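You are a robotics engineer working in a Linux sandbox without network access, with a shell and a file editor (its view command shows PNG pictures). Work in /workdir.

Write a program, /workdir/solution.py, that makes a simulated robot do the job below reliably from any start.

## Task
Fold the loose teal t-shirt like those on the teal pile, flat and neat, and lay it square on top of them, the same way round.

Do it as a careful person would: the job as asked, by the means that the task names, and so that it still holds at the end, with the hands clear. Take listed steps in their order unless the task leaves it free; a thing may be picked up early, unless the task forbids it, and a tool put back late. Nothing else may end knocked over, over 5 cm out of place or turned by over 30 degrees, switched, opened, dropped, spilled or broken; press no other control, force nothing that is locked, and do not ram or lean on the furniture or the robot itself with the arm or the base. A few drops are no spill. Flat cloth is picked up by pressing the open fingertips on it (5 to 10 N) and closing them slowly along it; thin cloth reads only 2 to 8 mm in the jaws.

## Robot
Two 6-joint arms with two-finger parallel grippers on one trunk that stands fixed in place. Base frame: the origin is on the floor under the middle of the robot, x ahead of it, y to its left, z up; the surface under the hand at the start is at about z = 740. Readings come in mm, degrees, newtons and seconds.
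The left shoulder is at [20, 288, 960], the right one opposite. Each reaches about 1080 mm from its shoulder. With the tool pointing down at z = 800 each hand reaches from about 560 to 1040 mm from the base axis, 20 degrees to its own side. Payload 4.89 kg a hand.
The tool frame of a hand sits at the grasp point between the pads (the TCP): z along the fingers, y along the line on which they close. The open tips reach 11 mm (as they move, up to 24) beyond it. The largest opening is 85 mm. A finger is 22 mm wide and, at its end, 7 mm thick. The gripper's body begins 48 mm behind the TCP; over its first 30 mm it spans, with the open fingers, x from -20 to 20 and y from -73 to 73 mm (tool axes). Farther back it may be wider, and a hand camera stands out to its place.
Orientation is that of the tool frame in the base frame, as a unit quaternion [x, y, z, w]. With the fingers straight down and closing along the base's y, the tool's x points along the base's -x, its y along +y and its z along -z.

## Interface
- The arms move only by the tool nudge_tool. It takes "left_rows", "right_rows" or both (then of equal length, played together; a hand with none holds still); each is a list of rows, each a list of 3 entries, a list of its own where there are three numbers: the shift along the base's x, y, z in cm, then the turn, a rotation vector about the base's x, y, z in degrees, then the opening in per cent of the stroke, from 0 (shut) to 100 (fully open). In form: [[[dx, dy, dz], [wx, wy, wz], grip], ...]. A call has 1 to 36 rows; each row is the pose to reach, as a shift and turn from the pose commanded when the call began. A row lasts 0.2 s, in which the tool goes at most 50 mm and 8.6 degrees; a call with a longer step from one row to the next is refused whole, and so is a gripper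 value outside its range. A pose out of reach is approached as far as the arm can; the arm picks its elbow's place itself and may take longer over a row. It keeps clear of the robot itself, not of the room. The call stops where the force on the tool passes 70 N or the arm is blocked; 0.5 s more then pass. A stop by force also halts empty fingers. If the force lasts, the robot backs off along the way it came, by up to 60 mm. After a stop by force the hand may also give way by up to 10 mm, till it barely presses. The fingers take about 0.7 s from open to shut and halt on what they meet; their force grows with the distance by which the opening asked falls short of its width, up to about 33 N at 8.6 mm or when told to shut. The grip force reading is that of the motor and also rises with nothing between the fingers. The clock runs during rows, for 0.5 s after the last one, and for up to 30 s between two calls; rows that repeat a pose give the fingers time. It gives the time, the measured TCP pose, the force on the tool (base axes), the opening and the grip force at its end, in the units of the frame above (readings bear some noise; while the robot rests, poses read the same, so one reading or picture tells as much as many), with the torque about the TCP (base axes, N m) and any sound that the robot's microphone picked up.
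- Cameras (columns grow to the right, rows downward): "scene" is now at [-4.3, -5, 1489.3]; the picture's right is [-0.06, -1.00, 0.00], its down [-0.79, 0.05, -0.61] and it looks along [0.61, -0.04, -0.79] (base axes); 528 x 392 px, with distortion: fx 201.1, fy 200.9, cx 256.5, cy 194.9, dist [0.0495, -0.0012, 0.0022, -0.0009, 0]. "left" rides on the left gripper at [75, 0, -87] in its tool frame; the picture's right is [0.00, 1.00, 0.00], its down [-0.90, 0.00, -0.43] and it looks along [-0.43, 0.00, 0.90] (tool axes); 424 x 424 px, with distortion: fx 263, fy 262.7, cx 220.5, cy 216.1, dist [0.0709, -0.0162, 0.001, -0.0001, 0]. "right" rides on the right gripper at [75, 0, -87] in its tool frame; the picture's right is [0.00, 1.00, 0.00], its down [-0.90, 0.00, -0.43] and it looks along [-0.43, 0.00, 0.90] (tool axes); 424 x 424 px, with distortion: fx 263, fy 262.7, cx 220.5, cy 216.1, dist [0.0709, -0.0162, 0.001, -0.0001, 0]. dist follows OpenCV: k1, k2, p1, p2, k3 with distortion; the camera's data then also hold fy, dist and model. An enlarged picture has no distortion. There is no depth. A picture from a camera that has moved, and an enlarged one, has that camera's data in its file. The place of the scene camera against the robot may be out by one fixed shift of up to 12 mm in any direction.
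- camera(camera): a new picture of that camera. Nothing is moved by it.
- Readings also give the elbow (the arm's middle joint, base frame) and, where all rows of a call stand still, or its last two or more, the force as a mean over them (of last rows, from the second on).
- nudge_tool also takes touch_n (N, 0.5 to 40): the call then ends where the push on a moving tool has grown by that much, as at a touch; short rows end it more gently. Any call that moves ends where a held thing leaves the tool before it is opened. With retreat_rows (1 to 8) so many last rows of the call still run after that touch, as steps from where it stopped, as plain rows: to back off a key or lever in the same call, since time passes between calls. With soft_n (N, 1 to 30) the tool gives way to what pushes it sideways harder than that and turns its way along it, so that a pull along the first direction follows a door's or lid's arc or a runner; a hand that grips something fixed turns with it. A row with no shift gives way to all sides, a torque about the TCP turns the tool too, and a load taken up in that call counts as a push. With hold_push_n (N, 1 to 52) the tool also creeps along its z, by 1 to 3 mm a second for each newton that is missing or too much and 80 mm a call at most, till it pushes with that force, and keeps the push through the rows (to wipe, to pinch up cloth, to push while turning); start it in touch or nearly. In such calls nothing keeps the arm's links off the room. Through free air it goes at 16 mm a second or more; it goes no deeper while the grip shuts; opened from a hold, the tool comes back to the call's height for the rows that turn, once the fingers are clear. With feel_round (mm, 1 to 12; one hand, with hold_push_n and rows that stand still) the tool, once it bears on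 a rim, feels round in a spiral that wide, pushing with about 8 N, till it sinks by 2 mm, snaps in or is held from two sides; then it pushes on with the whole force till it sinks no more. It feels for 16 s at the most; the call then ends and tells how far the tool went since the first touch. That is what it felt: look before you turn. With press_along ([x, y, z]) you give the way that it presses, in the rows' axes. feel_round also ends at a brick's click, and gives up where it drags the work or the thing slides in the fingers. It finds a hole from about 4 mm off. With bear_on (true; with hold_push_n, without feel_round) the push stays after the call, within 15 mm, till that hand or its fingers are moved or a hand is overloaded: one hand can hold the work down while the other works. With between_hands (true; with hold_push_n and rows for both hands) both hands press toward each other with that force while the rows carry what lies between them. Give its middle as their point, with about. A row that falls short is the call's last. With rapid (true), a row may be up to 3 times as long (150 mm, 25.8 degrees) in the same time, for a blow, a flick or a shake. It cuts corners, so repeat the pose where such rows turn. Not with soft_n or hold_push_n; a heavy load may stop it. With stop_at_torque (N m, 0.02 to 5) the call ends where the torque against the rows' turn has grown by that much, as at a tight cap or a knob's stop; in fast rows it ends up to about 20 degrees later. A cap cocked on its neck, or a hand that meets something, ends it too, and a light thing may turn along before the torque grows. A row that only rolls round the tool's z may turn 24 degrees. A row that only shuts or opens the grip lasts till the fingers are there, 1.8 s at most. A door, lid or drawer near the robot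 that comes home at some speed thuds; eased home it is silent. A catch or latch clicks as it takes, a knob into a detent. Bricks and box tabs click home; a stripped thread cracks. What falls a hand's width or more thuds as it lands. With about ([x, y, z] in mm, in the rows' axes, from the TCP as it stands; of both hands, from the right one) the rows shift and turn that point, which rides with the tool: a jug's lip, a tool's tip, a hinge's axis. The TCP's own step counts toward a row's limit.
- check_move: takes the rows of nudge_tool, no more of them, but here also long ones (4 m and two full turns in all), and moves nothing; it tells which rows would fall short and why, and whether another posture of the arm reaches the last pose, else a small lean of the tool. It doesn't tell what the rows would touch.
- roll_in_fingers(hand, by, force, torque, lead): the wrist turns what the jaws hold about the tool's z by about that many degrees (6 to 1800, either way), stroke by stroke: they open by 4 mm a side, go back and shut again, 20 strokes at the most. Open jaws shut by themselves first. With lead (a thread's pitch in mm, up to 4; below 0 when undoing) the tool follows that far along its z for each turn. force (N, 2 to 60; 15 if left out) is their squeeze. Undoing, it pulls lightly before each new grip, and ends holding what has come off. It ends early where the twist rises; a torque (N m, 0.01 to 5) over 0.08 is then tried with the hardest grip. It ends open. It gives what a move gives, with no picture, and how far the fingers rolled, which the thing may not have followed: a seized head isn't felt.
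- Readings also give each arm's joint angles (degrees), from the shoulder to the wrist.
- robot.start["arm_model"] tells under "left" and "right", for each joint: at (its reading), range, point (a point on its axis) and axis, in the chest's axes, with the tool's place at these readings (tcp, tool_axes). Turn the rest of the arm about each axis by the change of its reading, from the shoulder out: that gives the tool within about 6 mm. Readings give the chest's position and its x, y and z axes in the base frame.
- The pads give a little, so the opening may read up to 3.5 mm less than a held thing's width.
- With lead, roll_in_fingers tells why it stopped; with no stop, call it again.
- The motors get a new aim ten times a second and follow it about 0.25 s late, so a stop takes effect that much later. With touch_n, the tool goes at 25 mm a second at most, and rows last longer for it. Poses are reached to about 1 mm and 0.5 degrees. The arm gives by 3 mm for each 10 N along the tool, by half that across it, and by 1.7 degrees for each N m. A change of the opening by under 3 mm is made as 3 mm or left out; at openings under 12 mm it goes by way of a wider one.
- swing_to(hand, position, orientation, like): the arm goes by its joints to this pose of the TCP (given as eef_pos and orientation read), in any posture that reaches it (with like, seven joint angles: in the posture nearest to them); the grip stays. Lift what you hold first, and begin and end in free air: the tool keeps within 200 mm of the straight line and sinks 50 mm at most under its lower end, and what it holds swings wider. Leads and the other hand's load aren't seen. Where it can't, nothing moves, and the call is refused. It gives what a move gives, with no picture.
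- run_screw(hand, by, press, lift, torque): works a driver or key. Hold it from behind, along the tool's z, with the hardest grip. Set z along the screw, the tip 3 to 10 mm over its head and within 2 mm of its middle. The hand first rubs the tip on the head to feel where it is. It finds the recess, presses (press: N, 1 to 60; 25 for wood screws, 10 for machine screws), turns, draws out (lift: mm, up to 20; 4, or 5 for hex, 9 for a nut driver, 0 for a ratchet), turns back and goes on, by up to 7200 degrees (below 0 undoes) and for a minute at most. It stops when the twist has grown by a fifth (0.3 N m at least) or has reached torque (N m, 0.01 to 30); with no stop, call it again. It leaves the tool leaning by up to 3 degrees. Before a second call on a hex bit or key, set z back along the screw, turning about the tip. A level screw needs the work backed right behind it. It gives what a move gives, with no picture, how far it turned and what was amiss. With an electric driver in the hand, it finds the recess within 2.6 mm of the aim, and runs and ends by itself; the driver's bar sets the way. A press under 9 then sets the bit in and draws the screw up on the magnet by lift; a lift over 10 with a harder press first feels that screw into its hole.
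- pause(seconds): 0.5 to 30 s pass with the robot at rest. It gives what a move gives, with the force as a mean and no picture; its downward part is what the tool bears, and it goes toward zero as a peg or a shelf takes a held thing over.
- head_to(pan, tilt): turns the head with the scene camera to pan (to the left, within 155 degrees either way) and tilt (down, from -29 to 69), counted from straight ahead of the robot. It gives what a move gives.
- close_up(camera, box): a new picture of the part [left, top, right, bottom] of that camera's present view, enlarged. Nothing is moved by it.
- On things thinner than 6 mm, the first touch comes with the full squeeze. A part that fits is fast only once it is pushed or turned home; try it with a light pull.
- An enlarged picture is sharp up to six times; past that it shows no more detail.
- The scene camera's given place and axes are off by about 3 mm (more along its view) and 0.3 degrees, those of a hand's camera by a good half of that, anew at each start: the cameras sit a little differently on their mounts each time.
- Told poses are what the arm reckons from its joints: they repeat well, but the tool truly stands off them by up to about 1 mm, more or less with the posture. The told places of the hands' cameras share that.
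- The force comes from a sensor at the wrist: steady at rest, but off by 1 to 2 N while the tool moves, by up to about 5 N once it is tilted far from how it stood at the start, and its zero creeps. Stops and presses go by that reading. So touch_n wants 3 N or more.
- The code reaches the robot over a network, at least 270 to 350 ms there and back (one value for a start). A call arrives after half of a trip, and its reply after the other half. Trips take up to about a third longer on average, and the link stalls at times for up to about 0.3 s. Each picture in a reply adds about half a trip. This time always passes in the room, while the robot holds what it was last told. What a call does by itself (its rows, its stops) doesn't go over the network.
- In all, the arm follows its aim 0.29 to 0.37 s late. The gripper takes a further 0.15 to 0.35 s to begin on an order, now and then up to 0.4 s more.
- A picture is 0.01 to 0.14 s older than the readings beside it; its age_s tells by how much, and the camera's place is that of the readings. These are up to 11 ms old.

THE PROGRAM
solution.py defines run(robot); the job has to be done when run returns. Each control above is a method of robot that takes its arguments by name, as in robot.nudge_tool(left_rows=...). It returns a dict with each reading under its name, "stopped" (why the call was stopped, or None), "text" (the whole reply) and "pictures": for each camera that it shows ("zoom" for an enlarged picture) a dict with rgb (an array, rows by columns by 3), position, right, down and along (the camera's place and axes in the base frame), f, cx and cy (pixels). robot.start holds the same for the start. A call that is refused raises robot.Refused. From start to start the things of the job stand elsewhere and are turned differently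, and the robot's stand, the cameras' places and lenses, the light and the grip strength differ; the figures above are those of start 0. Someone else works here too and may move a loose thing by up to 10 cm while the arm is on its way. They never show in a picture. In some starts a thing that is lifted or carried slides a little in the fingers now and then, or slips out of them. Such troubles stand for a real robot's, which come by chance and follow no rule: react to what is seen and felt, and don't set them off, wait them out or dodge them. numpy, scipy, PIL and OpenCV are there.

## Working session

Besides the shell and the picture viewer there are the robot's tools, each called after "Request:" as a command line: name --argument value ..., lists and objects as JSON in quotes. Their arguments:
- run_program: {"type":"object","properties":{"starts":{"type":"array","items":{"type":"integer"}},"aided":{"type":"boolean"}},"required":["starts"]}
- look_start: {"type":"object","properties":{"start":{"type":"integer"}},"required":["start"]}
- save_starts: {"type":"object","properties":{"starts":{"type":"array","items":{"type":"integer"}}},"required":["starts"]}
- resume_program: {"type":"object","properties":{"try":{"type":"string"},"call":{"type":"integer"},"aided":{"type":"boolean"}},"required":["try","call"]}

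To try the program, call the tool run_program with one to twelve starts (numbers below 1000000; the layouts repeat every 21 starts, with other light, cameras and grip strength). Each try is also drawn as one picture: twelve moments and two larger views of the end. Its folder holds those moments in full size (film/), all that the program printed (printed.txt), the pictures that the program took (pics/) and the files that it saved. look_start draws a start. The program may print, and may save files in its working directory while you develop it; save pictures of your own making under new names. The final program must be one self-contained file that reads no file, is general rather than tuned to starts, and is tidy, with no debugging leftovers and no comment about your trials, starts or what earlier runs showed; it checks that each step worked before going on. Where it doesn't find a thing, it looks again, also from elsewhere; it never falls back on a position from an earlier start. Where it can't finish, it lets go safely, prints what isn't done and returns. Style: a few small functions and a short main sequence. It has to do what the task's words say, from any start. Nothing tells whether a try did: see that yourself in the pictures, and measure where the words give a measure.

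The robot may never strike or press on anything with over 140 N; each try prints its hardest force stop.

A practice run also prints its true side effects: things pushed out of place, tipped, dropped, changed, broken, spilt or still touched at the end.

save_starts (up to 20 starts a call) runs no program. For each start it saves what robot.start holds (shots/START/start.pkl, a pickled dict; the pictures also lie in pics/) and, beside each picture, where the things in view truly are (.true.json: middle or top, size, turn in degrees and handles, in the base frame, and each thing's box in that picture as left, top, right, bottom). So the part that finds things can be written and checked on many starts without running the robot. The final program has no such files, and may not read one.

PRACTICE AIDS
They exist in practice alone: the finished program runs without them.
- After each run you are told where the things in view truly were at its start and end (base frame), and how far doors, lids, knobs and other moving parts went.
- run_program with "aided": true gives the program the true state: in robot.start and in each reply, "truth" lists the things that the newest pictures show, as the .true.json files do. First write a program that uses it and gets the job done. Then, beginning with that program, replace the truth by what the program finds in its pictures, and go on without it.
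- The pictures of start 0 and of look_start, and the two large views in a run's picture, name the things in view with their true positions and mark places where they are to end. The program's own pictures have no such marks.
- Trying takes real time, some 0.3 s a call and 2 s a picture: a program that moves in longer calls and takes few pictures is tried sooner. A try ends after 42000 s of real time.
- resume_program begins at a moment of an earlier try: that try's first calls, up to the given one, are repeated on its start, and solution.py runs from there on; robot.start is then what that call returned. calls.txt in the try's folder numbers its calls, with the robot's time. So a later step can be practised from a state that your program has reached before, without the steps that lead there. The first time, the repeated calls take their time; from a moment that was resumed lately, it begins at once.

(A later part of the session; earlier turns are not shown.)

```bash
cd /workdir; sed -n 1,420p dev/core.py
```

```text
"""Unfold the loose t-shirt, fold it like those on the pile and lay it on top of them.

Lengths are in mm and angles in degrees, in the robot's base frame. A hand's pose is the
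vector [x, y, z, lean toward x, lean toward y, yaw, opening].
"""
from collections import namedtuple
from contextlib import suppress
from functools import partial
from itertools import product

import cv2
import numpy as np
from scipy import ndimage
from scipy.spatial import cKDTree
from scipy.spatial.transform import Rotation

SIDE = {"left": 1, "right": -1}
OTHER = {"left": "right", "right": "left"}
DOWN = Rotation.from_quat([0, 1, 0, 0])
STROKE = 85.0
GRIP_DEPTH = 18.0
EMPTY = 0.7
TABLE_Z = 740.0
PILE_Z = TABLE_Z + 37
CELL = 2.5
ATTEMPTS, PATIENCE = 5, 540

# The shirt's pattern: (along, across), along counted from the collar toward the hem.
LENGTH, HALF_BODY = 700.0, 232.0
CUFF = np.array([190.0, 365.0])
HALF_OUTLINE = np.array([[30, 0], [26, 45], [12, 77], [26, 91], [69, 210], CUFF, [309, 283], [289, 240], [LENGTH, HALF_BODY]])
OUTLINE = np.vstack([HALF_OUTLINE, HALF_OUTLINE[:0:-1] * [1, -1]])
FOLD, CROSS_FOLD = 131.0, 399.0
SHOULDER_HOLD, HEM_HOLD, CORNER_HOLD = np.array([[54, 128], [LENGTH - 14, 150], [LENGTH - 16, HALF_BODY - 25]])
HANG = CUFF[1] + FOLD + 50

# A folded shirt: (along, across), along counted from its middle toward the collar.
HALF_FOLDED = np.array([[153, 0], [155, 45], [168, 72], [152, 90], [146, 138], [-179, 138]])
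FOLDED = np.vstack([HALF_FOLDED, HALF_FOLDED[:0:-1] * [1, -1]])
PILE_SIZE = np.array([372.0, 286.0])
HOLD_SPAN, HOLD_DEPTH = 146.0, 20.0
CARRY_Z, RELEASE_Z = PILE_Z + 369, PILE_Z + 26

Table = namedtuple("Table", "near far right left")


class Trouble(Exception):
    """A step did not work."""


class Slip(Trouble):
    """The cloth left a hand."""


def trace(*what, **data):
    pass


# ---------------------------------------------------------------- plane geometry

def unit(angle):
    return np.array([np.cos(np.radians(angle)), np.sin(np.radians(angle))])


def bearing(vector):
    return np.degrees(np.arctan2(vector[1], vector[0]))


def wrap(angle, period=360):
    return (angle + period / 2) % period - period / 2


def box(start, end, width):
    return np.array([[start, -width / 2], [end, -width / 2], [end, width / 2], [start, width / 2]])


class Frame(namedtuple("Frame", "origin angle")):
    """A place and direction on the table."""

    @property
    def axes(self):
        return np.array([unit(self.angle), unit(self.angle + 90)])

    def world(self, points):
        return np.asarray(points) @ self.axes + self.origin

    def local(self, points):
        return (np.asarray(points) - self.origin) @ self.axes.T

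    def moved(self, to):
        return Frame(self.world(to), self.angle)


def distance(frame, other):
    return np.linalg.norm(frame.origin - other.origin)


# ---------------------------------------------------------------- arm model

def pose(xy, z, lean=(0, 0), yaw=0, opening=0):
    return np.array([xy[0], xy[1], z, lean[0], lean[1], yaw, opening], float)


def rotation(poses):
    zero = np.zeros_like(poses[..., 0])
    lean = Rotation.from_rotvec(np.stack([poses[..., 4], -poses[..., 3], zero], -1), degrees=True)
    return lean * Rotation.from_rotvec(np.stack([zero, zero, poses[..., 5]], -1), degrees=True) * DOWN


def shoulder(hand):
    return np.array([60.0, 420.0 * SIDE[hand], 960.0])


def arm_shape(hand, poses):
    """For each pose: whether the joints reach it, and spheres (middles, radii) that cover the arm."""
    side, base, up = SIDE[hand], shoulder(hand), np.array([0, 0, 1.0])
    tcp, gap = poses[:, :3], poses[:, 6:] / 2
    tx, ty, tz = np.moveaxis(rotation(poses).as_matrix(), -1, 0)
    wrist = tcp - 242 * tz
    out = wrist - base
    radius = np.hypot(out[:, 0], out[:, 1])
    heading = np.arctan2(out[:, 1], out[:, 0]) + side * np.arcsin(131 / np.maximum(radius, 131))
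    ahead = np.stack([np.cos(heading), np.sin(heading), 0 * heading], -1)
    inward = side * np.cross(ahead, up)
    link = side * np.cross(inward, tz)
    bend = np.linalg.norm(link, axis=1)
    link /= np.maximum(bend, 1e-6)[:, None]
    forward, rise = ((out - 100 * link) * ahead).sum(1), (out - 100 * link)[:, 2]
    span = np.hypot(forward, rise)
    pitch = np.arctan2(forward, rise) - np.arccos(np.clip((span ** 2 + 425 ** 2 - 392 ** 2) / (850 * span), -1, 1))
    elbow = base + 425 * (np.sin(pitch)[:, None] * ahead + np.cos(pitch)[:, None] * up)
    roll = np.degrees(np.arctan2(-(ty * link).sum(1), -(tx * link).sum(1)))
    unwound = abs(roll - poses[:, 5] + np.degrees(heading)) < 120
    reached = (radius > 190) & (span > 170) & (span < 800) & (bend > 0.35) & (abs(roll) < 168) & unwound
    knuckle = wrist - 100 * link
    parts = [(base - 100 * up + 0 * tcp, base + 10 * up, 70, 3), (base + 60 * inward, base + 165 * inward, 74, 3),
             (base + 138 * inward, elbow + 138 * inward, 58, 11), (elbow, elbow + 165 * inward, 74, 4),
             (elbow, knuckle - 127 * inward, 48, 11), (knuckle - 145 * inward, knuckle, 50, 5),
             (knuckle - 25 * link, wrist, 50, 4), (wrist - 28 * tz, tcp - 90 * tz, 47, 6),
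             (tcp - 97 * tz + 45 * tx, tcp - 100 * tz + 81 * tx, 24, 2)]
    for finger in (ty, -ty):
        parts += [(tcp - 70 * tz + (40 + 0.35 * gap) * finger, tcp - 38 * tz + (16 + gap) * finger, 21, 3),
                  (tcp - 20 * tz + (6 + gap) * finger, tcp + (8 - gap / 4) * tz + (4 + gap) * finger, 14, 3)]
    middles = [a + (b - a) * t for a, b, _, count in parts for t in np.linspace(0, 1, count)]
    return reached, np.stack(middles, 1), np.array([r for _, _, r, count in parts for _ in range(count)], float)


def least_gap(middles, radii, others, other_radii):
    square = (middles ** 2).sum(-1)[:, :, None] + (others ** 2).sum(-1)[:, None] - 2 * middles @ others.transpose(0, 2, 1)
    return (np.sqrt(np.maximum(square, 0)) - radii[:, None] - other_radii).min((1, 2))


def allowed(hand, poses, table):
    """Which poses the arm reaches while clear of the table and of what stands around it."""
    reached, middles, radii = arm_shape(hand, poses)
    x, y, z = np.moveaxis(middles, -1, 0)
    over_table = (x + radii > table.near) & (radii > 22) & (radii < 60)
    hits = over_table & (z - radii < TABLE_Z + 18)
    hits |= over_table & (y + radii > table.left + 110) & (z - radii < np.where(x > table.near + 380, 1060, 810))
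    hits |= (y - radii < table.right + 12) | (x + radii > table.far - 15)
    hits |= (np.hypot(x + 30, y) < radii + 110) | ((x - radii < 205) & (z - radii < 790))
    return reached & ~hits.any(1) & (least_gap(middles[:, :12], radii[:12], middles[:, 32:], radii[32:]) > 35)


def arm_gap(hand, poses, other_pose):
    """For each pose, the free distance to the other arm."""
    return least_gap(*arm_shape(hand, poses)[1:], *arm_shape(OTHER[hand], other_pose[None])[1:])


LEANS = np.array([tilt * unit(way) for tilt in range(6, 98, 6) for way in range(0, 360, 20)])


def leaned(hand, wanted, table, other_pose=None, beyond=0):
    """The pose with the least extra lean that brings the TCP, or a point beyond it, to the place; or None."""
    for extra in (np.zeros((1, 2)), LEANS[:72], LEANS[72:]):
        poses = np.tile(wanted, (len(extra), 1))
        poses[:, 3:5] += extra
        poses[:, :3] -= rotation(poses).apply([0, 0, beyond])
        poses = poses[allowed(hand, poses, table)]
        if len(poses) and other_pose is not None:
            poses = poses[arm_gap(hand, poses, other_pose) > 25]
        if len(poses):
            return poses[0]
    return None


def grip_point(hand_pose):
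    return hand_pose[:3] + rotation(hand_pose).apply([0, 0, GRIP_DEPTH])


def steps_between(start, goal, speed):
    """Rows of poses that lead both hands in a straight line from their start to their goal."""
    count = int(np.ceil(max(max(np.linalg.norm((goal[h] - start[h])[:3]) / (0.2 * speed), np.linalg.norm((goal[h] - start[h])[3:6]) / 8,
                                np.degrees((rotation(goal[h]) * rotation(start[h]).inv()).magnitude()) / 7.5, 1) for h in SIDE)))
    return [{h: start[h] + (goal[h] - start[h]) * i / count for h in SIDE} for i in range(1, count + 1)]


def tip_reach(opening):
    """How far the fingertips stand beyond the TCP."""
    return 24 - 57 * (1 - np.sqrt(1 - (max(opening / 2 - 5, 0) / 57) ** 2))


# ---------------------------------------------------------------- robot

class Rig:
    """The robot, moved by absolute poses, with what it knows of the table and of where the pile is and belongs."""

    def __init__(self, robot):
        self.robot = robot
        self.readings = dict(robot.start)
        self.holding = set()
        self.poses = {hand: pose((0, 0), 0, opening=self.width(hand)) for hand in SIDE}
        self.note(robot.start)
        self.table = find_table(Sight(robot.start["pictures"]["scene"], self.poses))
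        self.pile = self.home = None
        self.carried = False

    def width(self, hand):
        return self.readings[hand + "_gripper_width"]

    def note(self, reply):
        self.readings.update(reply)
        for hand, old in self.poses.items():
            turn = Rotation.from_quat(self.readings[hand + "_orientation"])
            along = turn.apply([0, 0, 1])
            lean = np.degrees(np.arccos(np.clip(-along[2], -1, 1))) * unit(bearing(along))
            place = self.readings[hand + "_eef_pos"]
            new = pose(place, place[2], lean, old[5], old[6])
            new[5] -= (rotation(new).inv() * turn).as_rotvec(degrees=True)[2]
            self.poses[hand] = new

    def shifted(self, hand, by=(0, 0, 0), opening=None):
        new = self.poses[hand].copy()
        new[:3] += by
        new[6] = new[6] if opening is None else opening
        return new

    def plan(self, legs, speed):
        """Rows of poses along straight legs, leaning the tools where the arms need it."""
        rows, now = [], dict(self.poses)
        for leg in legs:
            start, goal = dict(now), {**now, **leg}
            for hand in leg:
                goal[hand] = self.fitted(hand, goal[hand])
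            pieces = int(max(np.linalg.norm((goal[h] - start[h])[:3]) for h in leg) // 130) + 1
            for piece in range(1, pieces + 1):
                stop = {h: start[h] + (goal[h] - start[h]) * piece / pieces for h in SIDE}
                for hand in leg:
                    stop[hand] = self.fitted(hand, stop[hand], stop[OTHER[hand]])
                rows += steps_between(now, stop, speed)
                now = stop
        return rows

    def fitted(self, hand, wanted, other_pose=None, beyond=0):
        found = leaned(hand, wanted, self.table, other_pose, beyond)
        if found is None and other_pose is not None:
            found = leaned(hand, wanted, self.table, None, beyond)
        if found is None:
            raise Trouble(f"the {hand} hand cannot reach {wanted[:3].round()}")
        return found

    def send(self, rows, hands, **options):
        """Send up to 36 rows of absolute poses to the arms; gives why they were stopped, if they were."""
        for hand in hands:
            now, path = self.poses[hand], np.array([row[hand] for row in rows])
            turns = (rotation(path) * rotation(now).inv()).as_rotvec(degrees=True)
            options[hand + "_rows"] = [[((p[:3] - now[:3]) / 10).tolist(), turn.tolist(), float(np.clip(100 * p[6] / STROKE, 0, 100))]
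                                       for p, turn in zip(path, turns)]
        reply = self.robot.nudge_tool(**options)
        self.poses.update({hand: rows[-1][hand] for hand in hands})
        self.note(reply)
        trace("play", rig=self, reply=reply)
        stopped = reply["stopped"] or ""
        slipped = "left the tool" in stopped
        lost = {hand for hand in self.holding if self.width(hand) < (1.4 if slipped and hand + " hand" in stopped else EMPTY)}
        self.holding -= lost
        if lost:
            raise Slip(f"the cloth slipped from the {' and '.join(sorted(lost))} hand")
        return "" if slipped else stopped

    def play(self, rows, hands):
        """Go through any number of rows, passing over a few that fall short on the way."""
        skips = 0
        while rows:
            batch, rows = rows[:36], rows[36:]
            stopped = self.send(batch, hands)
            errors = [max(np.linalg.norm((self.poses[h] - row[h])[:6]) for h in hands) for row in batch]
            if errors[-1] > 15:
                rows, skips = batch[np.argmin(errors) + 1:] + rows, skips + 1
                if stopped or not rows or skips > 6:
                    raise Trouble(f"a move was cut short ({stopped or 'out of reach'})")
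                rows = steps_between(self.poses, rows[0], 235) + rows[1:]

    def move(self, *legs, speed=235, rest=0):
        """Go through legs, each a dict of goal poses by hand, and then rest for some rows."""
        rows = self.plan(legs, speed)
        self.play(rows + rows[-1:] * rest, [h for h in SIDE if any(h in leg for leg in legs)])

    def feel(self, leg, force):
        """Go slowly along a short leg till the push or pull has grown by a force."""
        self.send(self.plan([leg], 25)[:36], list(leg), touch_n=force)

    def shut(self, hands, press=None, least=1.0):
        """Close the fingers on cloth, pressing them on the table meanwhile if asked."""
        shares = (1, 0) if press else (0,)
        rows = [{h: self.shifted(h, opening=self.poses[h][6] * share) for h in hands} for share in shares]
        self.send(rows, hands, **({"hold_push_n": press, "press_along": [0, 0, -1]} if press else {}))
        self.holding |= {hand for hand in hands if self.width(hand) >= least}
        return self.holding >= set(hands)

    def picture(self, camera):
        picture = self.robot.camera(camera=camera)["pictures"][camera]
        return Sight(picture, self.poses)


# ---------------------------------------------------------------- seeing

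def project(picture, points):
    """Pixel columns and rows of points; far outside the picture for those behind the camera."""
    axes = np.array([picture["right"], picture["down"], picture["along"]], np.float32)
    x, y, depth = np.moveaxis((np.float32(points) - np.float32(picture["position"])) @ axes.T, -1, 0)
    x, y = x / np.maximum(depth, 1), y / np.maximum(depth, 1)
    k1, k2, p1, p2, _ = (float(k) for k in picture.get("dist", np.zeros(5)))
    r2 = np.minimum(x * x + y * y, 4)
    scale = 1 + k1 * r2 + k2 * r2 * r2
    column = picture["f"] * (x * scale + 2 * p1 * x * y + p2 * (r2 + 2 * x * x)) + picture["cx"]
    row = picture.get("fy", picture["f"]) * (y * scale + p1 * (r2 + 2 * y * y) + 2 * p2 * x * y) + picture["cy"]
    return np.float32(np.where(depth > 1, column, -99)), np.float32(row)


def robot_mask(picture, poses):
    """The pixels that the arms may cover."""
    height, width = picture["rgb"].shape[:2]
    columns, rows = np.meshgrid(np.arange(1.5, width, 4), np.arange(1.5, height, 4))
    x, y = (columns - picture["cx"]) / picture["f"], (rows - picture["cy"]) / picture["f"]
    k1, k2 = picture.get("dist", np.zeros(5))[:2]
    scale = 1
    for _ in range(3):
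        r2 = (x * x + y * y) / scale ** 2
        scale = 1 + k1 * r2 + k2 * r2 * r2
    rays = np.stack([x, y, scale], -1) @ np.array([picture["right"], picture["down"], picture["along"]])
    rays = np.float32(rays / np.linalg.norm(rays, axis=-1, keepdims=True))
    covered = np.zeros(x.shape, bool)
    for hand in SIDE:
        _, middles, radii = arm_shape(hand, poses[hand][None])
        offsets = middles[0] - picture["position"]
        square = (offsets ** 2).sum(1) - radii ** 2
        outside = square > 500
        covered |= (rays @ np.float32(offsets[outside].T) > np.sqrt(square[outside])).any(-1)
    return cv2.resize(np.uint8(covered) * 255, (width, height)) > 40


class Sight:
    """A picture sorted into teal cloth (1), other things (-1) and what the arms hide (0)."""

    def __init__(self, picture, poses):
        self.picture = picture
        red, green, blue = cv2.split(np.log(cv2.GaussianBlur(np.float32(picture["rgb"]), (0, 0), 0.8) + 3))
        free = ~robot_mask(picture, poses)
        teal = (green - red - 0.8 * abs(blue - green - 0.03) > 0.2) & free
        teal = cv2.morphologyEx(np.uint8(teal), cv2.MORPH_OPEN, np.ones((3, 3), np.uint8))
        cloth = ndimage.binary_fill_holes(cv2.morphologyEx(teal, cv2.MORPH_CLOSE, np.ones((5, 5), np.uint8)))
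        self.cloth = np.float32(np.where(cloth, 1, -1) * free)
        self.warmth = np.float32(np.where(free, red - blue, np.nan))
        self.orange = np.float32(cloth & free) * np.minimum(red - green, (red - blue) / 1.8)
        self.cream = np.float32(cloth & free & (abs(red - green) < 0.2) & (green > np.median(green[teal > 0]) + 0.45)
                                if teal.any() else teal)

    def at(self, layer, points):
        """The layer's values at a grid of points."""
        return cv2.remap(getattr(self, layer), *project(self.picture, points), cv2.INTER_LINEAR)


def largest(mask):
    """The largest connected piece of a mask."""
    labels = ndimage.label(mask, np.ones((3,) * mask.ndim))[0]
    return labels == np.bincount(labels.ravel(), minlength=2)[1:].argmax() + 1


def area(mask):
    """The area of a mask on a plan, in cm2."""
    return mask.sum() * CELL ** 2 / 100


def grid(xs, ys, z):
    return np.stack(np.broadcast_arrays(np.float32(xs)[:, None], np.float32(ys)[None], np.float32(z)), -1)


def find_table(sight):
    """The rectangle along whose sides the wood's warm colour changes most."""
    xs, ys = np.arange(100, 1400, 5), np.arange(-1300, 900, 5)
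    points = grid(xs, ys, TABLE_Z)
    warmth = np.where(sight.at("cloth", points) < -0.99, sight.at("warmth", points), np.nan)
    along_x = np.nan_to_num(np.clip(np.roll(warmth, 2, 0) - np.roll(warmth, -2, 0), -0.5, 0.5))
    along_y = np.nan_to_num(np.clip(np.roll(warmth, 2, 1) - np.roll(warmth, -2, 1), -0.5, 0.5))
    far, near, sides = along_x.cumsum(1), abs(ndimage.uniform_filter1d(along_x, 9, 1)).cumsum(1), along_y.cumsum(0)
    best = (0, None)
    for depth in range(140, 149, 2):
        ends = near[:-depth] + far[depth:]
        side = sides[depth:] - sides[:-depth]
        for width in range(238, 250, 2):
            score = ends[:, width:] - ends[:, :-width] + side[:, width:] - side[:, :-width] - 0.6 * width
            i, j = np.unravel_index(score.argmax(), score.shape)
            if best[1] is None or score[i, j] > best[0]:
                best = (score[i, j], Table(xs[i], xs[i + depth], ys[j], ys[j + width]))
    trace("table", best)
    return best[1]


class Plan:
    """What some pictures show on a level plane over the table."""

    def __init__(self, sights, table, z, agree=False):
        self.corner = np.array([table.near - 100.0, table.right - 20.0])
        self.points = grid(np.arange(self.corner[0], table.far + 60, CELL),
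                           np.arange(self.corner[1], table.left + 130, CELL), z)
        self.sights = sights
        votes = np.array([sight.at("cloth", self.points) for sight in sights])
        nearness = np.array([((self.points - np.float32(s.picture["position"])) ** 2).sum(-1) / 1e5 for s in sights]) ** -4
        self.weights = abs(votes) * nearness + 1e-12
```

```bash
cd /workdir; sed -n 420,860p dev/core.py
```

```text
        self.weights = abs(votes) * nearness + 1e-12
        self.weights /= self.weights.sum(0)
        vote = (votes * self.weights).sum(0)
        self.bare = (votes < -0.3).any(0) if agree else vote < -0.05
        self.cloth = (vote > 0.05) & ~self.bare

    def spots(self, layer, least=0.5):
        """Where a colour of the print shows."""
        return sum(s.at(layer, self.points) * w for s, w in zip(self.sights, self.weights)) > least

    def places(self, mask):
        return np.argwhere(mask) * CELL + self.corner

    def inside(self, polygon, margin=0):
        cells = np.int32(np.round((np.asarray(polygon) - self.corner)[:, ::-1] / CELL))
        mask = cv2.fillPoly(np.zeros(self.cloth.shape, np.uint8), [cells], 1)
        if margin:
            cv2.polylines(mask, [cells], True, int(margin > 0), int(2 * abs(margin) / CELL))
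        return mask > 0

    def leave_out(self, polygon, margin):
        """Forget the cloth within a polygon, and all but the largest piece outside it."""
        self.cloth = largest(self.cloth & ~self.inside(polygon, margin))
        return self

    def rim(self):
        """Where the cloth is seen to end."""
        return self.cloth & ~ndimage.binary_erosion(self.cloth) & ndimage.binary_dilation(self.bare, iterations=2)

    def edge(self):
        return self.places(self.rim())

    def fit(self, outline, frame, scales=(60, 40, 25, 15, 10, 8), edge=None):
        """Move a frame till the outline, given in that frame, lies on the cloth's edge."""
        samples, normals = [], []
        for a, b in zip(outline, np.roll(outline, -1, 0)):
            count = int(np.linalg.norm(b - a) // 3) + 1
            samples += list(np.linspace(a, b, count, endpoint=False))
            normals += [unit(bearing(b - a) + 90)] * count
        samples, normals, edge = np.array(samples), np.array(normals), self.edge() if edge is None else edge
        tree, middle = cKDTree(samples), samples.mean(0)
        for scale in np.repeat(scales, 3):
            seen = frame.local(edge)
            off, nearest = tree.query(seen)
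            normal, arm = normals[nearest], seen - middle
            slopes = np.c_[normal, (arm[:, 0] * normal[:, 1] - arm[:, 1] * normal[:, 0]) / 200]
            weighted = slopes.T / (1 + (off / scale) ** 2) ** 2
            step = np.linalg.solve(weighted @ slopes + np.eye(3), weighted @ ((seen - samples[nearest]) * normal).sum(1))
            frame = Frame(frame.world(middle + step[:2]), frame.angle + np.degrees(step[2] / 200))
            frame = Frame(frame.world(-middle), frame.angle)
        return frame

    def misfit(self, polygon, margin):
        """The area of cloth well outside a polygon and of bare ground well inside it."""
        return area(self.cloth & ~self.inside(polygon, margin) | self.bare & self.inside(polygon, -margin))


def find_prints(plan):
    """For each print that shows whole, the frame of a folded shirt that bears it."""
    labels = ndimage.label(ndimage.binary_closing(plan.spots("orange", 0.27), iterations=3))[0]
    cream, found = plan.places(plan.spots("cream")), []
    for label in np.flatnonzero(np.bincount(labels.ravel())[1:] * CELL ** 2 > 3500) + 1:
        field = plan.places(ndimage.binary_fill_holes(labels == label))
        middle = field.mean(0)
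        up = np.linalg.eigh(np.cov(field.T))[1][:, 0]
        around = cream[np.linalg.norm(cream - middle, axis=1) < 140] - middle
        up = up if (around @ up).sum() < 0 else -up
        found.append(Frame(middle + 18 * up, bearing(up)))
    return found


def print_near(plan, expected, radius):
    """The frame of a folded shirt whose print shows within a radius of where it is expected, or None."""
    return next((frame for frame in find_prints(plan) if distance(frame, expected) < radius), None)


def find_pile(plan, expected):
    """The pile's frame (at its middle, pointing to the collar), near the expected one if there is one; or None."""
    best = (0.5, None)
    for guess in find_prints(plan):
        if not expected or distance(guess, expected) < 160:
            frame = plan.fit(FOLDED, guess, (20, 12, 8, 5))
            band = plan.inside(frame.world(FOLDED), 14) & ~plan.inside(frame.world(FOLDED), -14)
            share = (band & plan.rim()).sum() * CELL / (2 * PILE_SIZE.sum())
            trace("pile", guess, frame, share)
            if share > best[0]:
                best = (share, frame)
    return best[1]


def corner_near(plan, point, inset):
    """Where to pinch the cloth's corner at a point, and the bearing from the corner into the cloth."""
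    cloth = plan.places(plan.cloth)
    inward = bearing(cloth[np.linalg.norm(cloth - point, axis=1) < 50].mean(0) - point)
    return point + inset * unit(inward), inward


def find_tip(plan, pile, expected=None):
    """The point of a heap that sticks out most on the side facing the robot, with room for the fingers beside the pile."""
    depth = ndimage.distance_transform_edt(~plan.bare) * plan.cloth * CELL
    beyond = ndimage.distance_transform_edt(depth < min(32, depth.max() * 0.9)) * CELL
    places = plan.edge()
    score = (beyond - 500 * plan.inside(pile.world(FOLDED), 55))[plan.rim()] - 0.4 * places[:, 0]
    if expected is not None:
        score -= 0.25 * np.maximum(np.linalg.norm(places - expected, axis=1) - 100, 0)
    best = (score > score.max() - 6) & (np.linalg.norm(places - places[score.argmax()], axis=1) < 40)
    return places[best].mean(0)


def find_lowest(sights, top):
    """Where to take the lowest corner of the cloth that hangs from a point, or None."""
    offsets, heights = np.arange(-150, 151, 5), np.arange(PILE_Z + 20, top[2] - 250, 5)
    points = np.array([grid(top[0] + offsets, top[1] + offsets, z) for z in heights])
    votes = np.array([sight.at("cloth", points.reshape(len(heights), -1, 3)) for sight in sights])
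    solid = ((votes > 0.3).sum(0) >= 2) & (votes > -0.3).all(0)
    cloth = points[largest(solid.reshape(points.shape[:3]))]
    if not len(cloth):
        return None
    bottom = cloth[cloth[:, 2] < cloth[:, 2].min() + 6]
    lowest = bottom[np.linalg.norm(bottom - bottom.mean(0), axis=1).argmin()]
    around = cloth[np.linalg.norm(cloth - lowest, axis=1) < 25].mean(0)
    return np.array([*(lowest[:2] + around[:2]) / 2, bottom[:, 2].mean() + 20], float)


def upright_view(sight, poses):
    """The cloth on the upright plane through both hands: 5 mm a cell, downward and from the left hand to the right."""
    left, right = poses["left"][:3], poses["right"][:3]
    line = np.linspace(left, right, int(np.linalg.norm(right - left) / 5))
    drop = np.arange(0, min(left[2], right[2]) - TABLE_Z, 5)
    return sight.at("cloth", line - drop[:, None, None] * [0, 0, 1])


# ---------------------------------------------------------------- basic acts

def parked(*hands):
    return {hand: pose((440, 400 * SIDE[hand]), 1150, opening=STROKE) for hand in hands}


def lifted(rig, hands, z):
    """The leg that takes hands straight up to a height, unless they are above it."""
    return {hand: rig.shifted(hand, (0, 0, max(0, z - rig.poses[hand][2]))) for hand in hands}


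def viewpoint(hand, target, z=1200):
    """A pose from which the hand's camera looks down at a place on the table."""
    base = shoulder(hand)[:2]
    out = np.asarray(target) - [50, 0] - base
    xy = base + unit(bearing(out)) * np.clip(np.linalg.norm(out), 360, 690 + 0.5 * (1200 - z))
    lean = np.degrees(np.arctan((target - xy + [75, 0]) / (z + 87 - TABLE_Z))) - [12, 0]
    return pose(xy, z, lean, 0, STROKE)


def look(rig, targets, z=1200, first=()):
    """Pictures from the given hands, each brought over its target."""
    rig.move(*first, {hand: viewpoint(hand, target, z) for hand, target in targets.items()})
    return [rig.picture(hand) for hand in targets]


def shirt_plan(rig, sights, height, margin=12):
    """The loose shirt as the pictures show it beside the pile, taken to lie at a height over the table."""
    plan = Plan(sights, rig.table, TABLE_Z + height).leave_out(rig.pile.world(FOLDED), margin)
    if area(plan.cloth) < 25 or plan.rim().sum() < 20:
        raise Trouble("the loose shirt is not in sight")
    return plan


def pinch_poses(table, hand, xy, yaw, opening, surface=TABLE_Z + 3, slack=30, tilt=0, flips=(0, 180), toe=(0, 0)):
    """Poses with both fingertips on a place, closing across the yaw and leaning along it; the nearest to the wish first.

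    The toe is a small lean toward the cloth, which keeps the outer finger on the table beside a thick edge.
    """
    tilts, turns, flips = (v.ravel() for v in np.meshgrid(range(-48, 49, 6), range(-slack, slack + 1, 10), flips))
    heading = bearing(xy - shoulder(hand)[:2])
    yaws = heading + wrap(yaw + turns + flips - heading)
    ways, closing, reach = unit(yaws).T, unit(yaws + 90).T, tip_reach(opening)
    leans = ways * tilts[:, None] + closing * (closing @ toe)[:, None]
    cosines, sines = unit(tilts)
    poses = np.c_[xy - reach * np.sin(np.radians(leans)), surface + reach * cosines + 11 * abs(sines),
                  leans, yaws, np.full(len(yaws), opening)]
    poses = poses[np.argsort(abs(tilts - tilt) + 0.6 * abs(turns) + 0.05 * abs(yaws))]
    return poses[allowed(hand, poses, table) & allowed(hand, poses + [0, 0, 70, 0, 0, 0, 0], table)]


def plan_pinch(rig, places, **wishes):
    """A pinching pose for each hand's place, with the arms clear of each other; a wish may be given by hand."""
    choices = {hand: rig.poses[hand][None] for hand in SIDE}
    for hand, place in places.items():
        own = {name: wish[hand] if isinstance(wish, dict) else wish for name, wish in wishes.items()}
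        choices[hand] = pinch_poses(rig.table, hand, place, **own)
    first, second = sorted(SIDE, key=lambda hand: len(choices[hand]))
    for chosen in choices[first][:40]:
        clear = choices[second][arm_gap(second, choices[second], chosen) > 25]
        if len(clear):
            return {hand: chosen if hand == first else clear[0] for hand in places}
    raise Trouble("the shirt cannot be reached where it is to be pinched")


def raised(poses, by, opening=None):
    return {hand: np.r_[p[:2], p[2] + by, p[3:6], p[6] if opening is None else opening] for hand, p in poses.items()}


def pinch(rig, poses, above=60, press=7, least=1.0):
    """Press the open fingertips on the cloth and close them; tell whether all the hands caught enough."""
    rig.move(raised(poses, above), raised(poses, 14), raised(poses, 1))
    if rig.shut(list(poses), press, least):
        return True
    rig.holding -= set(poses)
    rig.move(raised(poses, 4), rest=3)
    rig.move(raised(poses, 60))
    return False


def let_go(rig, hands, opening=28):
    """Open the hands; gives the leg that takes them back and up."""
    rig.holding -= set(hands)
    rig.move({hand: rig.shifted(hand, opening=opening) for hand in hands})
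    return {hand: rig.shifted(hand, rotation(rig.poses[hand]).apply([0, 0, -50]) + [0, 0, 25]) for hand in hands}


# ---------------------------------------------------------------- opening the shirt out

def free_middle(rig):
    """The y nearest to the robot's middle about which the shirt's length finds room beside the pile."""
    return max(rig.pile.world(FOLDED)[:, 1].max() + 14 + LENGTH / 2, min(0, rig.table.left - LENGTH / 2))


def front_line(table):
    """The x up to which the shirt is laid toward the robot."""
    return max(table.near + 22, 340)


def survey(rig):
    """Look the table over and note where the pile is; gives the loose shirt's plan, or None if it lies on the pile."""
    table = rig.table
    for shift in (0, -110, 110):
        x = (table.near + table.far) / 2 + shift
        sights = look(rig, {"left": (x, table.left - 380), "right": (x, table.right + 340 + shift / 2)}, 1230)
        rig.pile = find_pile(Plan(sights, table, PILE_Z), rig.pile) or rig.pile
        if rig.pile:
            plan = Plan(sights, table, TABLE_Z + 15, agree=True).leave_out(rig.pile.world(FOLDED), 20)
            trace("survey", area(plan.cloth), plan=plan)
            if area(plan.cloth) > 150:
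                return plan
            if rig.carried:
                return None
    raise Trouble("the loose shirt is not in sight" if rig.pile else "the pile is not in sight")


def take_tip(rig, plan):
    """Pinch the part of the loose shirt that sticks out most, with the left hand if it gets there."""
    tip, inset = find_tip(plan, rig.pile), 7
    for attempt in range(6):
        hand = "left" if len(pinch_poses(rig.table, "left", tip, 0, 50, slack=90)) > 10 else "right"
        rig.move({**parked(OTHER[hand]), hand: viewpoint(hand, tip + [30, 0], 1000)})
        plan = shirt_plan(rig, [rig.picture(hand)], 8, 20)
        expected, tip = tip, find_tip(plan, rig.pile, tip)
        place, inward = corner_near(plan, tip, inset)
        poses = pinch_poses(rig.table, hand, place, inward, 50, slack=90)
        trace("tip", expected, tip, plan=plan, marks=[expected, tip])
        if np.linalg.norm(tip - expected) < 110 + 60 * attempt and len(poses):
            if pinch(rig, plan_pinch(rig, {hand: place}, yaw=inward, opening=50, slack=90), above=130):
                return
            inset += 6
    raise Trouble("the loose shirt could not be picked up")


def hanging_pose(rig, hand):
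    """As high as the hand gets over a part of the table that both hands reach."""
    xy = np.array([np.clip(rig.table.near + 200, 600, 680), min(0, rig.table.left - 150)])
    out = xy - shoulder(hand)[:2]
    z = 1060 + np.sqrt(790 ** 2 - (np.sqrt(out @ out - 131 ** 2) - 242) ** 2)
    heading = bearing(out) + 10 * SIDE[hand]
    return pose(xy, z, 90 * unit(heading), heading)


def take_lowest(rig, holder):
    """Let the shirt hang from one hand and take its lowest corner with the other, once that has come to rest."""
    hand, top = OTHER[holder], hanging_pose(rig, holder)
    side = SIDE[hand]
    heading = bearing(top[:2] - shoulder(hand)[:2]) - 12 * side

    def facing(point, away, around=0):
        turned = heading - side * around / 2
        return pose(point[:2] - away * unit(heading - side * around), point[2], 75 * unit(turned), turned, STROKE)

    def watching(point):
        views = np.array([facing(point, away, around) for away, around in ((230, 42), (220, 28), (200, 14), (180, 0))])
        return views[allowed(hand, views, rig.table).argmax()]

    guess, first, misses = top[:3] + [*20 * unit(top[5]), -720], [lifted(rig, [holder], 1000)], 0
    for attempt in range(7):
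        top[5] = hanging_pose(rig, holder)[5] + 35 * SIDE[holder] * ((misses + attempt // 3) % 4)
        rig.move(*first, {holder: top, hand: watching(guess)}, rest=8)
        sights, first = [rig.picture("scene"), rig.picture(hand)], []
        rough = find_lowest(sights, top)
        if rough is None:
            guess[2] = top[2] - (570, 430, 720)[attempt % 3]
            continue
        guess[2] = rough[2]
        rig.move({hand: facing(rough, 130)})
        corner = find_lowest(sights + [rig.picture(hand)], top)
        trace("lowest", rough, corner, truth=True)
        if corner is None or np.linalg.norm(corner - rough) > 50 + 15 * attempt:
            continue
        rig.move({hand: facing(corner, 80)}, {hand: facing(corner, -2 - 12 * (misses % 2))}, speed=160)
        if rig.shut([hand]):
            trace("took", shoot=[hand], rig=rig, truth=True)
            return
        rig.move({hand: facing(corner, 0)}, {hand: facing(corner, 150)})
        misses += 1
    raise Trouble("the lowest corner of the shirt could not be taken")


def spread_poses(x, middle, span, z, tilt=30):
    return {hand: pose((x, middle + side * span / 2), z, tilt * unit(-50 * side), -50 * side) for hand, side in SIDE.items()}


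def hem_hand_of(rig):
    """The hand at the hem and how deep the free sleeve hangs, if the hands hold a hem corner and the opposite cuff."""
    cloth = largest(upright_view(rig.picture("scene"), rig.poses) > 0)
    depths = 5 * (cloth * np.arange(len(cloth))[:, None]).max(0)
    beside, middle = {"left": depths[14:30].mean(), "right": depths[-30:-14].mean()}, np.array_split(depths, 3)[1]
    trace("diagonal", depths[::8], cloth.sum() / 4, beside, middle.mean(), truth=True)
    hem_hand = "left" if depths.argmax() < len(depths) / 2 else "right"
    if middle.mean() < 240 or middle.max() < 290 or beside[hem_hand] > min(120, beside[OTHER[hem_hand]] - 15):
        return None
    return hem_hand, depths.max()


def hands_apart(rig):
    return np.linalg.norm((rig.poses["left"] - rig.poses["right"])[:3])


def stretch_out(rig):
    """Bring both hands level over the far part of the table and draw the cloth between them taut."""
    span = hands_apart(rig) + 10
    rig.move(spread_poses(front_line(rig.table) + 490, min(free_middle(rig) / 2, rig.table.left - span / 2), span, 1330))
    rig.feel({hand: rig.shifted(hand, (0, 45 * side, 0)) for hand, side in SIDE.items()}, 3.5)


def hand_over(rig, holder):
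    """Leave the shirt hanging from the other hand."""
    span, top = hands_apart(rig), hanging_pose(rig, OTHER[holder])
    level = spread_poses(top[0], top[1], 0.8 * span, 1370, 60)
    under = level[holder].copy()
    under[:3] = top[:3] + np.array([0, 0.42 * SIDE[holder], -0.72]) * span
    rig.move(level, {OTHER[holder]: top, holder: under})
    let_go(rig, [holder], STROKE)
    rig.move(rig.poses, rest=10)


def take_off_pile(rig):
    """Lift a badly laid shirt off the pile, by a shoulder if that can be had, and pass it to the left hand."""
    rig.move(parked("left"))
    for place in ([125, -105], [125, 105], [70, 0], [-60, 0]):
        poses = pinch_poses(rig.table, "right", rig.pile.world(place), rig.pile.angle, 40, PILE_Z + 8, slack=90)
        if len(poses) and pinch(rig, {"right": poses[0]}, above=90):
            take_lowest(rig, "right")
            hand_over(rig, "right")
            return
    raise Trouble("the shirt could not be taken off the pile")


def pick_up(rig):
    """Find the pile and the shirt, and take the shirt in one hand."""
    plan = survey(rig)
    rig.note(rig.robot.head_to(pan=float(bearing([700, free_middle(rig) / 2])), tilt=38))
    if plan:
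        take_tip(rig, plan)
    else:
        take_off_pile(rig)


def hold_diagonally(rig, holder):
    """Pass the shirt from hand to hand till they hold a hem corner and the opposite cuff; gives what hem_hand_of does."""
    for attempt in range(4):
        if attempt:
            hand_over(rig, holder)
            holder = OTHER[holder]
        take_lowest(rig, holder)
        trace("span", hands_apart(rig))
        if hands_apart(rig) > 630:
            stretch_out(rig)
            held = hem_hand_of(rig)
            if held:
                return held
    raise Trouble("the shirt did not open out")


def take_shoulder(rig, hem_hand, depth):
    """Lay the hanging sleeve on the table and move the hand at the cuff over to its shoulder."""
    hand, side = OTHER[hem_hand], SIDE[hem_hand]
    x, y = rig.poses[hem_hand][:2]
    laid = spread_poses(front_line(rig.table) + 10, (y + rig.poses[hand][1]) / 2, hands_apart(rig) - 30, 845, 0)
    rig.move(raised(rig.poses, min(depth, 410) - 495), laid)
    cuff = np.array([x - 30, y - 200 * side])
    first = [let_go(rig, [hand], STROKE)]
    for attempt in range(3):
        plan = shirt_plan(rig, look(rig, {hand: cuff - [90, 170 * side]}, 1100, first), 4, 15)
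        edge = plan.edge()
        edge = edge[edge[:, 0] > cuff[0] - 230]
        if len(edge) < 100:
            break
        cuff, first = edge[(edge @ unit(33 * side)).argmax()], []
        frame = Frame(Frame(cuff, 133 * side).world(-CUFF * [1, -side]), 133 * side)
        frame = plan.fit(OUTLINE, frame, edge=edge)
        place = frame.world((SHOULDER_HOLD + [4 * attempt, 0]) * [1, -side])
        trace("cuff", cuff - [x, y], frame, plan=plan, marks=[cuff, place], outline=frame.world(OUTLINE), truth=True)
        if pinch(rig, plan_pinch(rig, {hand: place}, yaw=frame.angle, opening=40, slack=50)):
            return
    raise Trouble("the shoulder could not be taken")


def side_poses(rig, hem_hand, span, x, height, lean=0):
    """Poses that hold the shirt's side level and across the robot, over the free part of the table."""
    middle = free_middle(rig) + 19 * SIDE[hem_hand]
    return {hand: pose((x, middle + side * span / 2), TABLE_Z + height, (lean, 0), 90 * np.sign(rig.poses[hand][5] or 1))
            for hand, side in SIDE.items()}


def hang_by_side(rig, poses):
    """Lift the shirt by a shoulder and the hem and let it come to rest."""
    rig.move({hand: rig.shifted(hand, (0, -8 * side, 1020 - rig.poses[hand][2])) for hand, side in SIDE.items()}, poses, rest=3)
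    trace("hanging", hands_apart(rig), shoot=["scene"], rig=rig, truth=True)


def lay_away(rig, hem_hand):
    """Spread the shirt, held by a shoulder and the hem corner, away from the robot; gives its frame."""
    side, held = SIDE[hem_hand], CORNER_HOLD - SHOULDER_HOLD
    hands_at = partial(side_poses, rig, hem_hand, np.linalg.norm(held) + 14)
    start = max(front_line(rig.table), 400)
    hang_by_side(rig, hands_at(start, HANG + 12))
    rig.move(hands_at(start, HANG - 80), hands_at(min(start + 440, rig.table.far - 60), 45), speed=200)
    frame = Frame(rig.poses[OTHER[hem_hand]][:2], side * (90 + bearing(held)))
    return frame.moved(-SHOULDER_HOLD * [1, -side])


def take_hem(rig, hem_hand, frame):
    """Move the hand from the hem corner to the line on which that side is to be folded; tell whether it holds there."""
    far = -SIDE[hem_hand]
    crease = np.interp(OUTLINE[:, 0], *np.c_[SHOULDER_HOLD, CORNER_HOLD]) + 6
```

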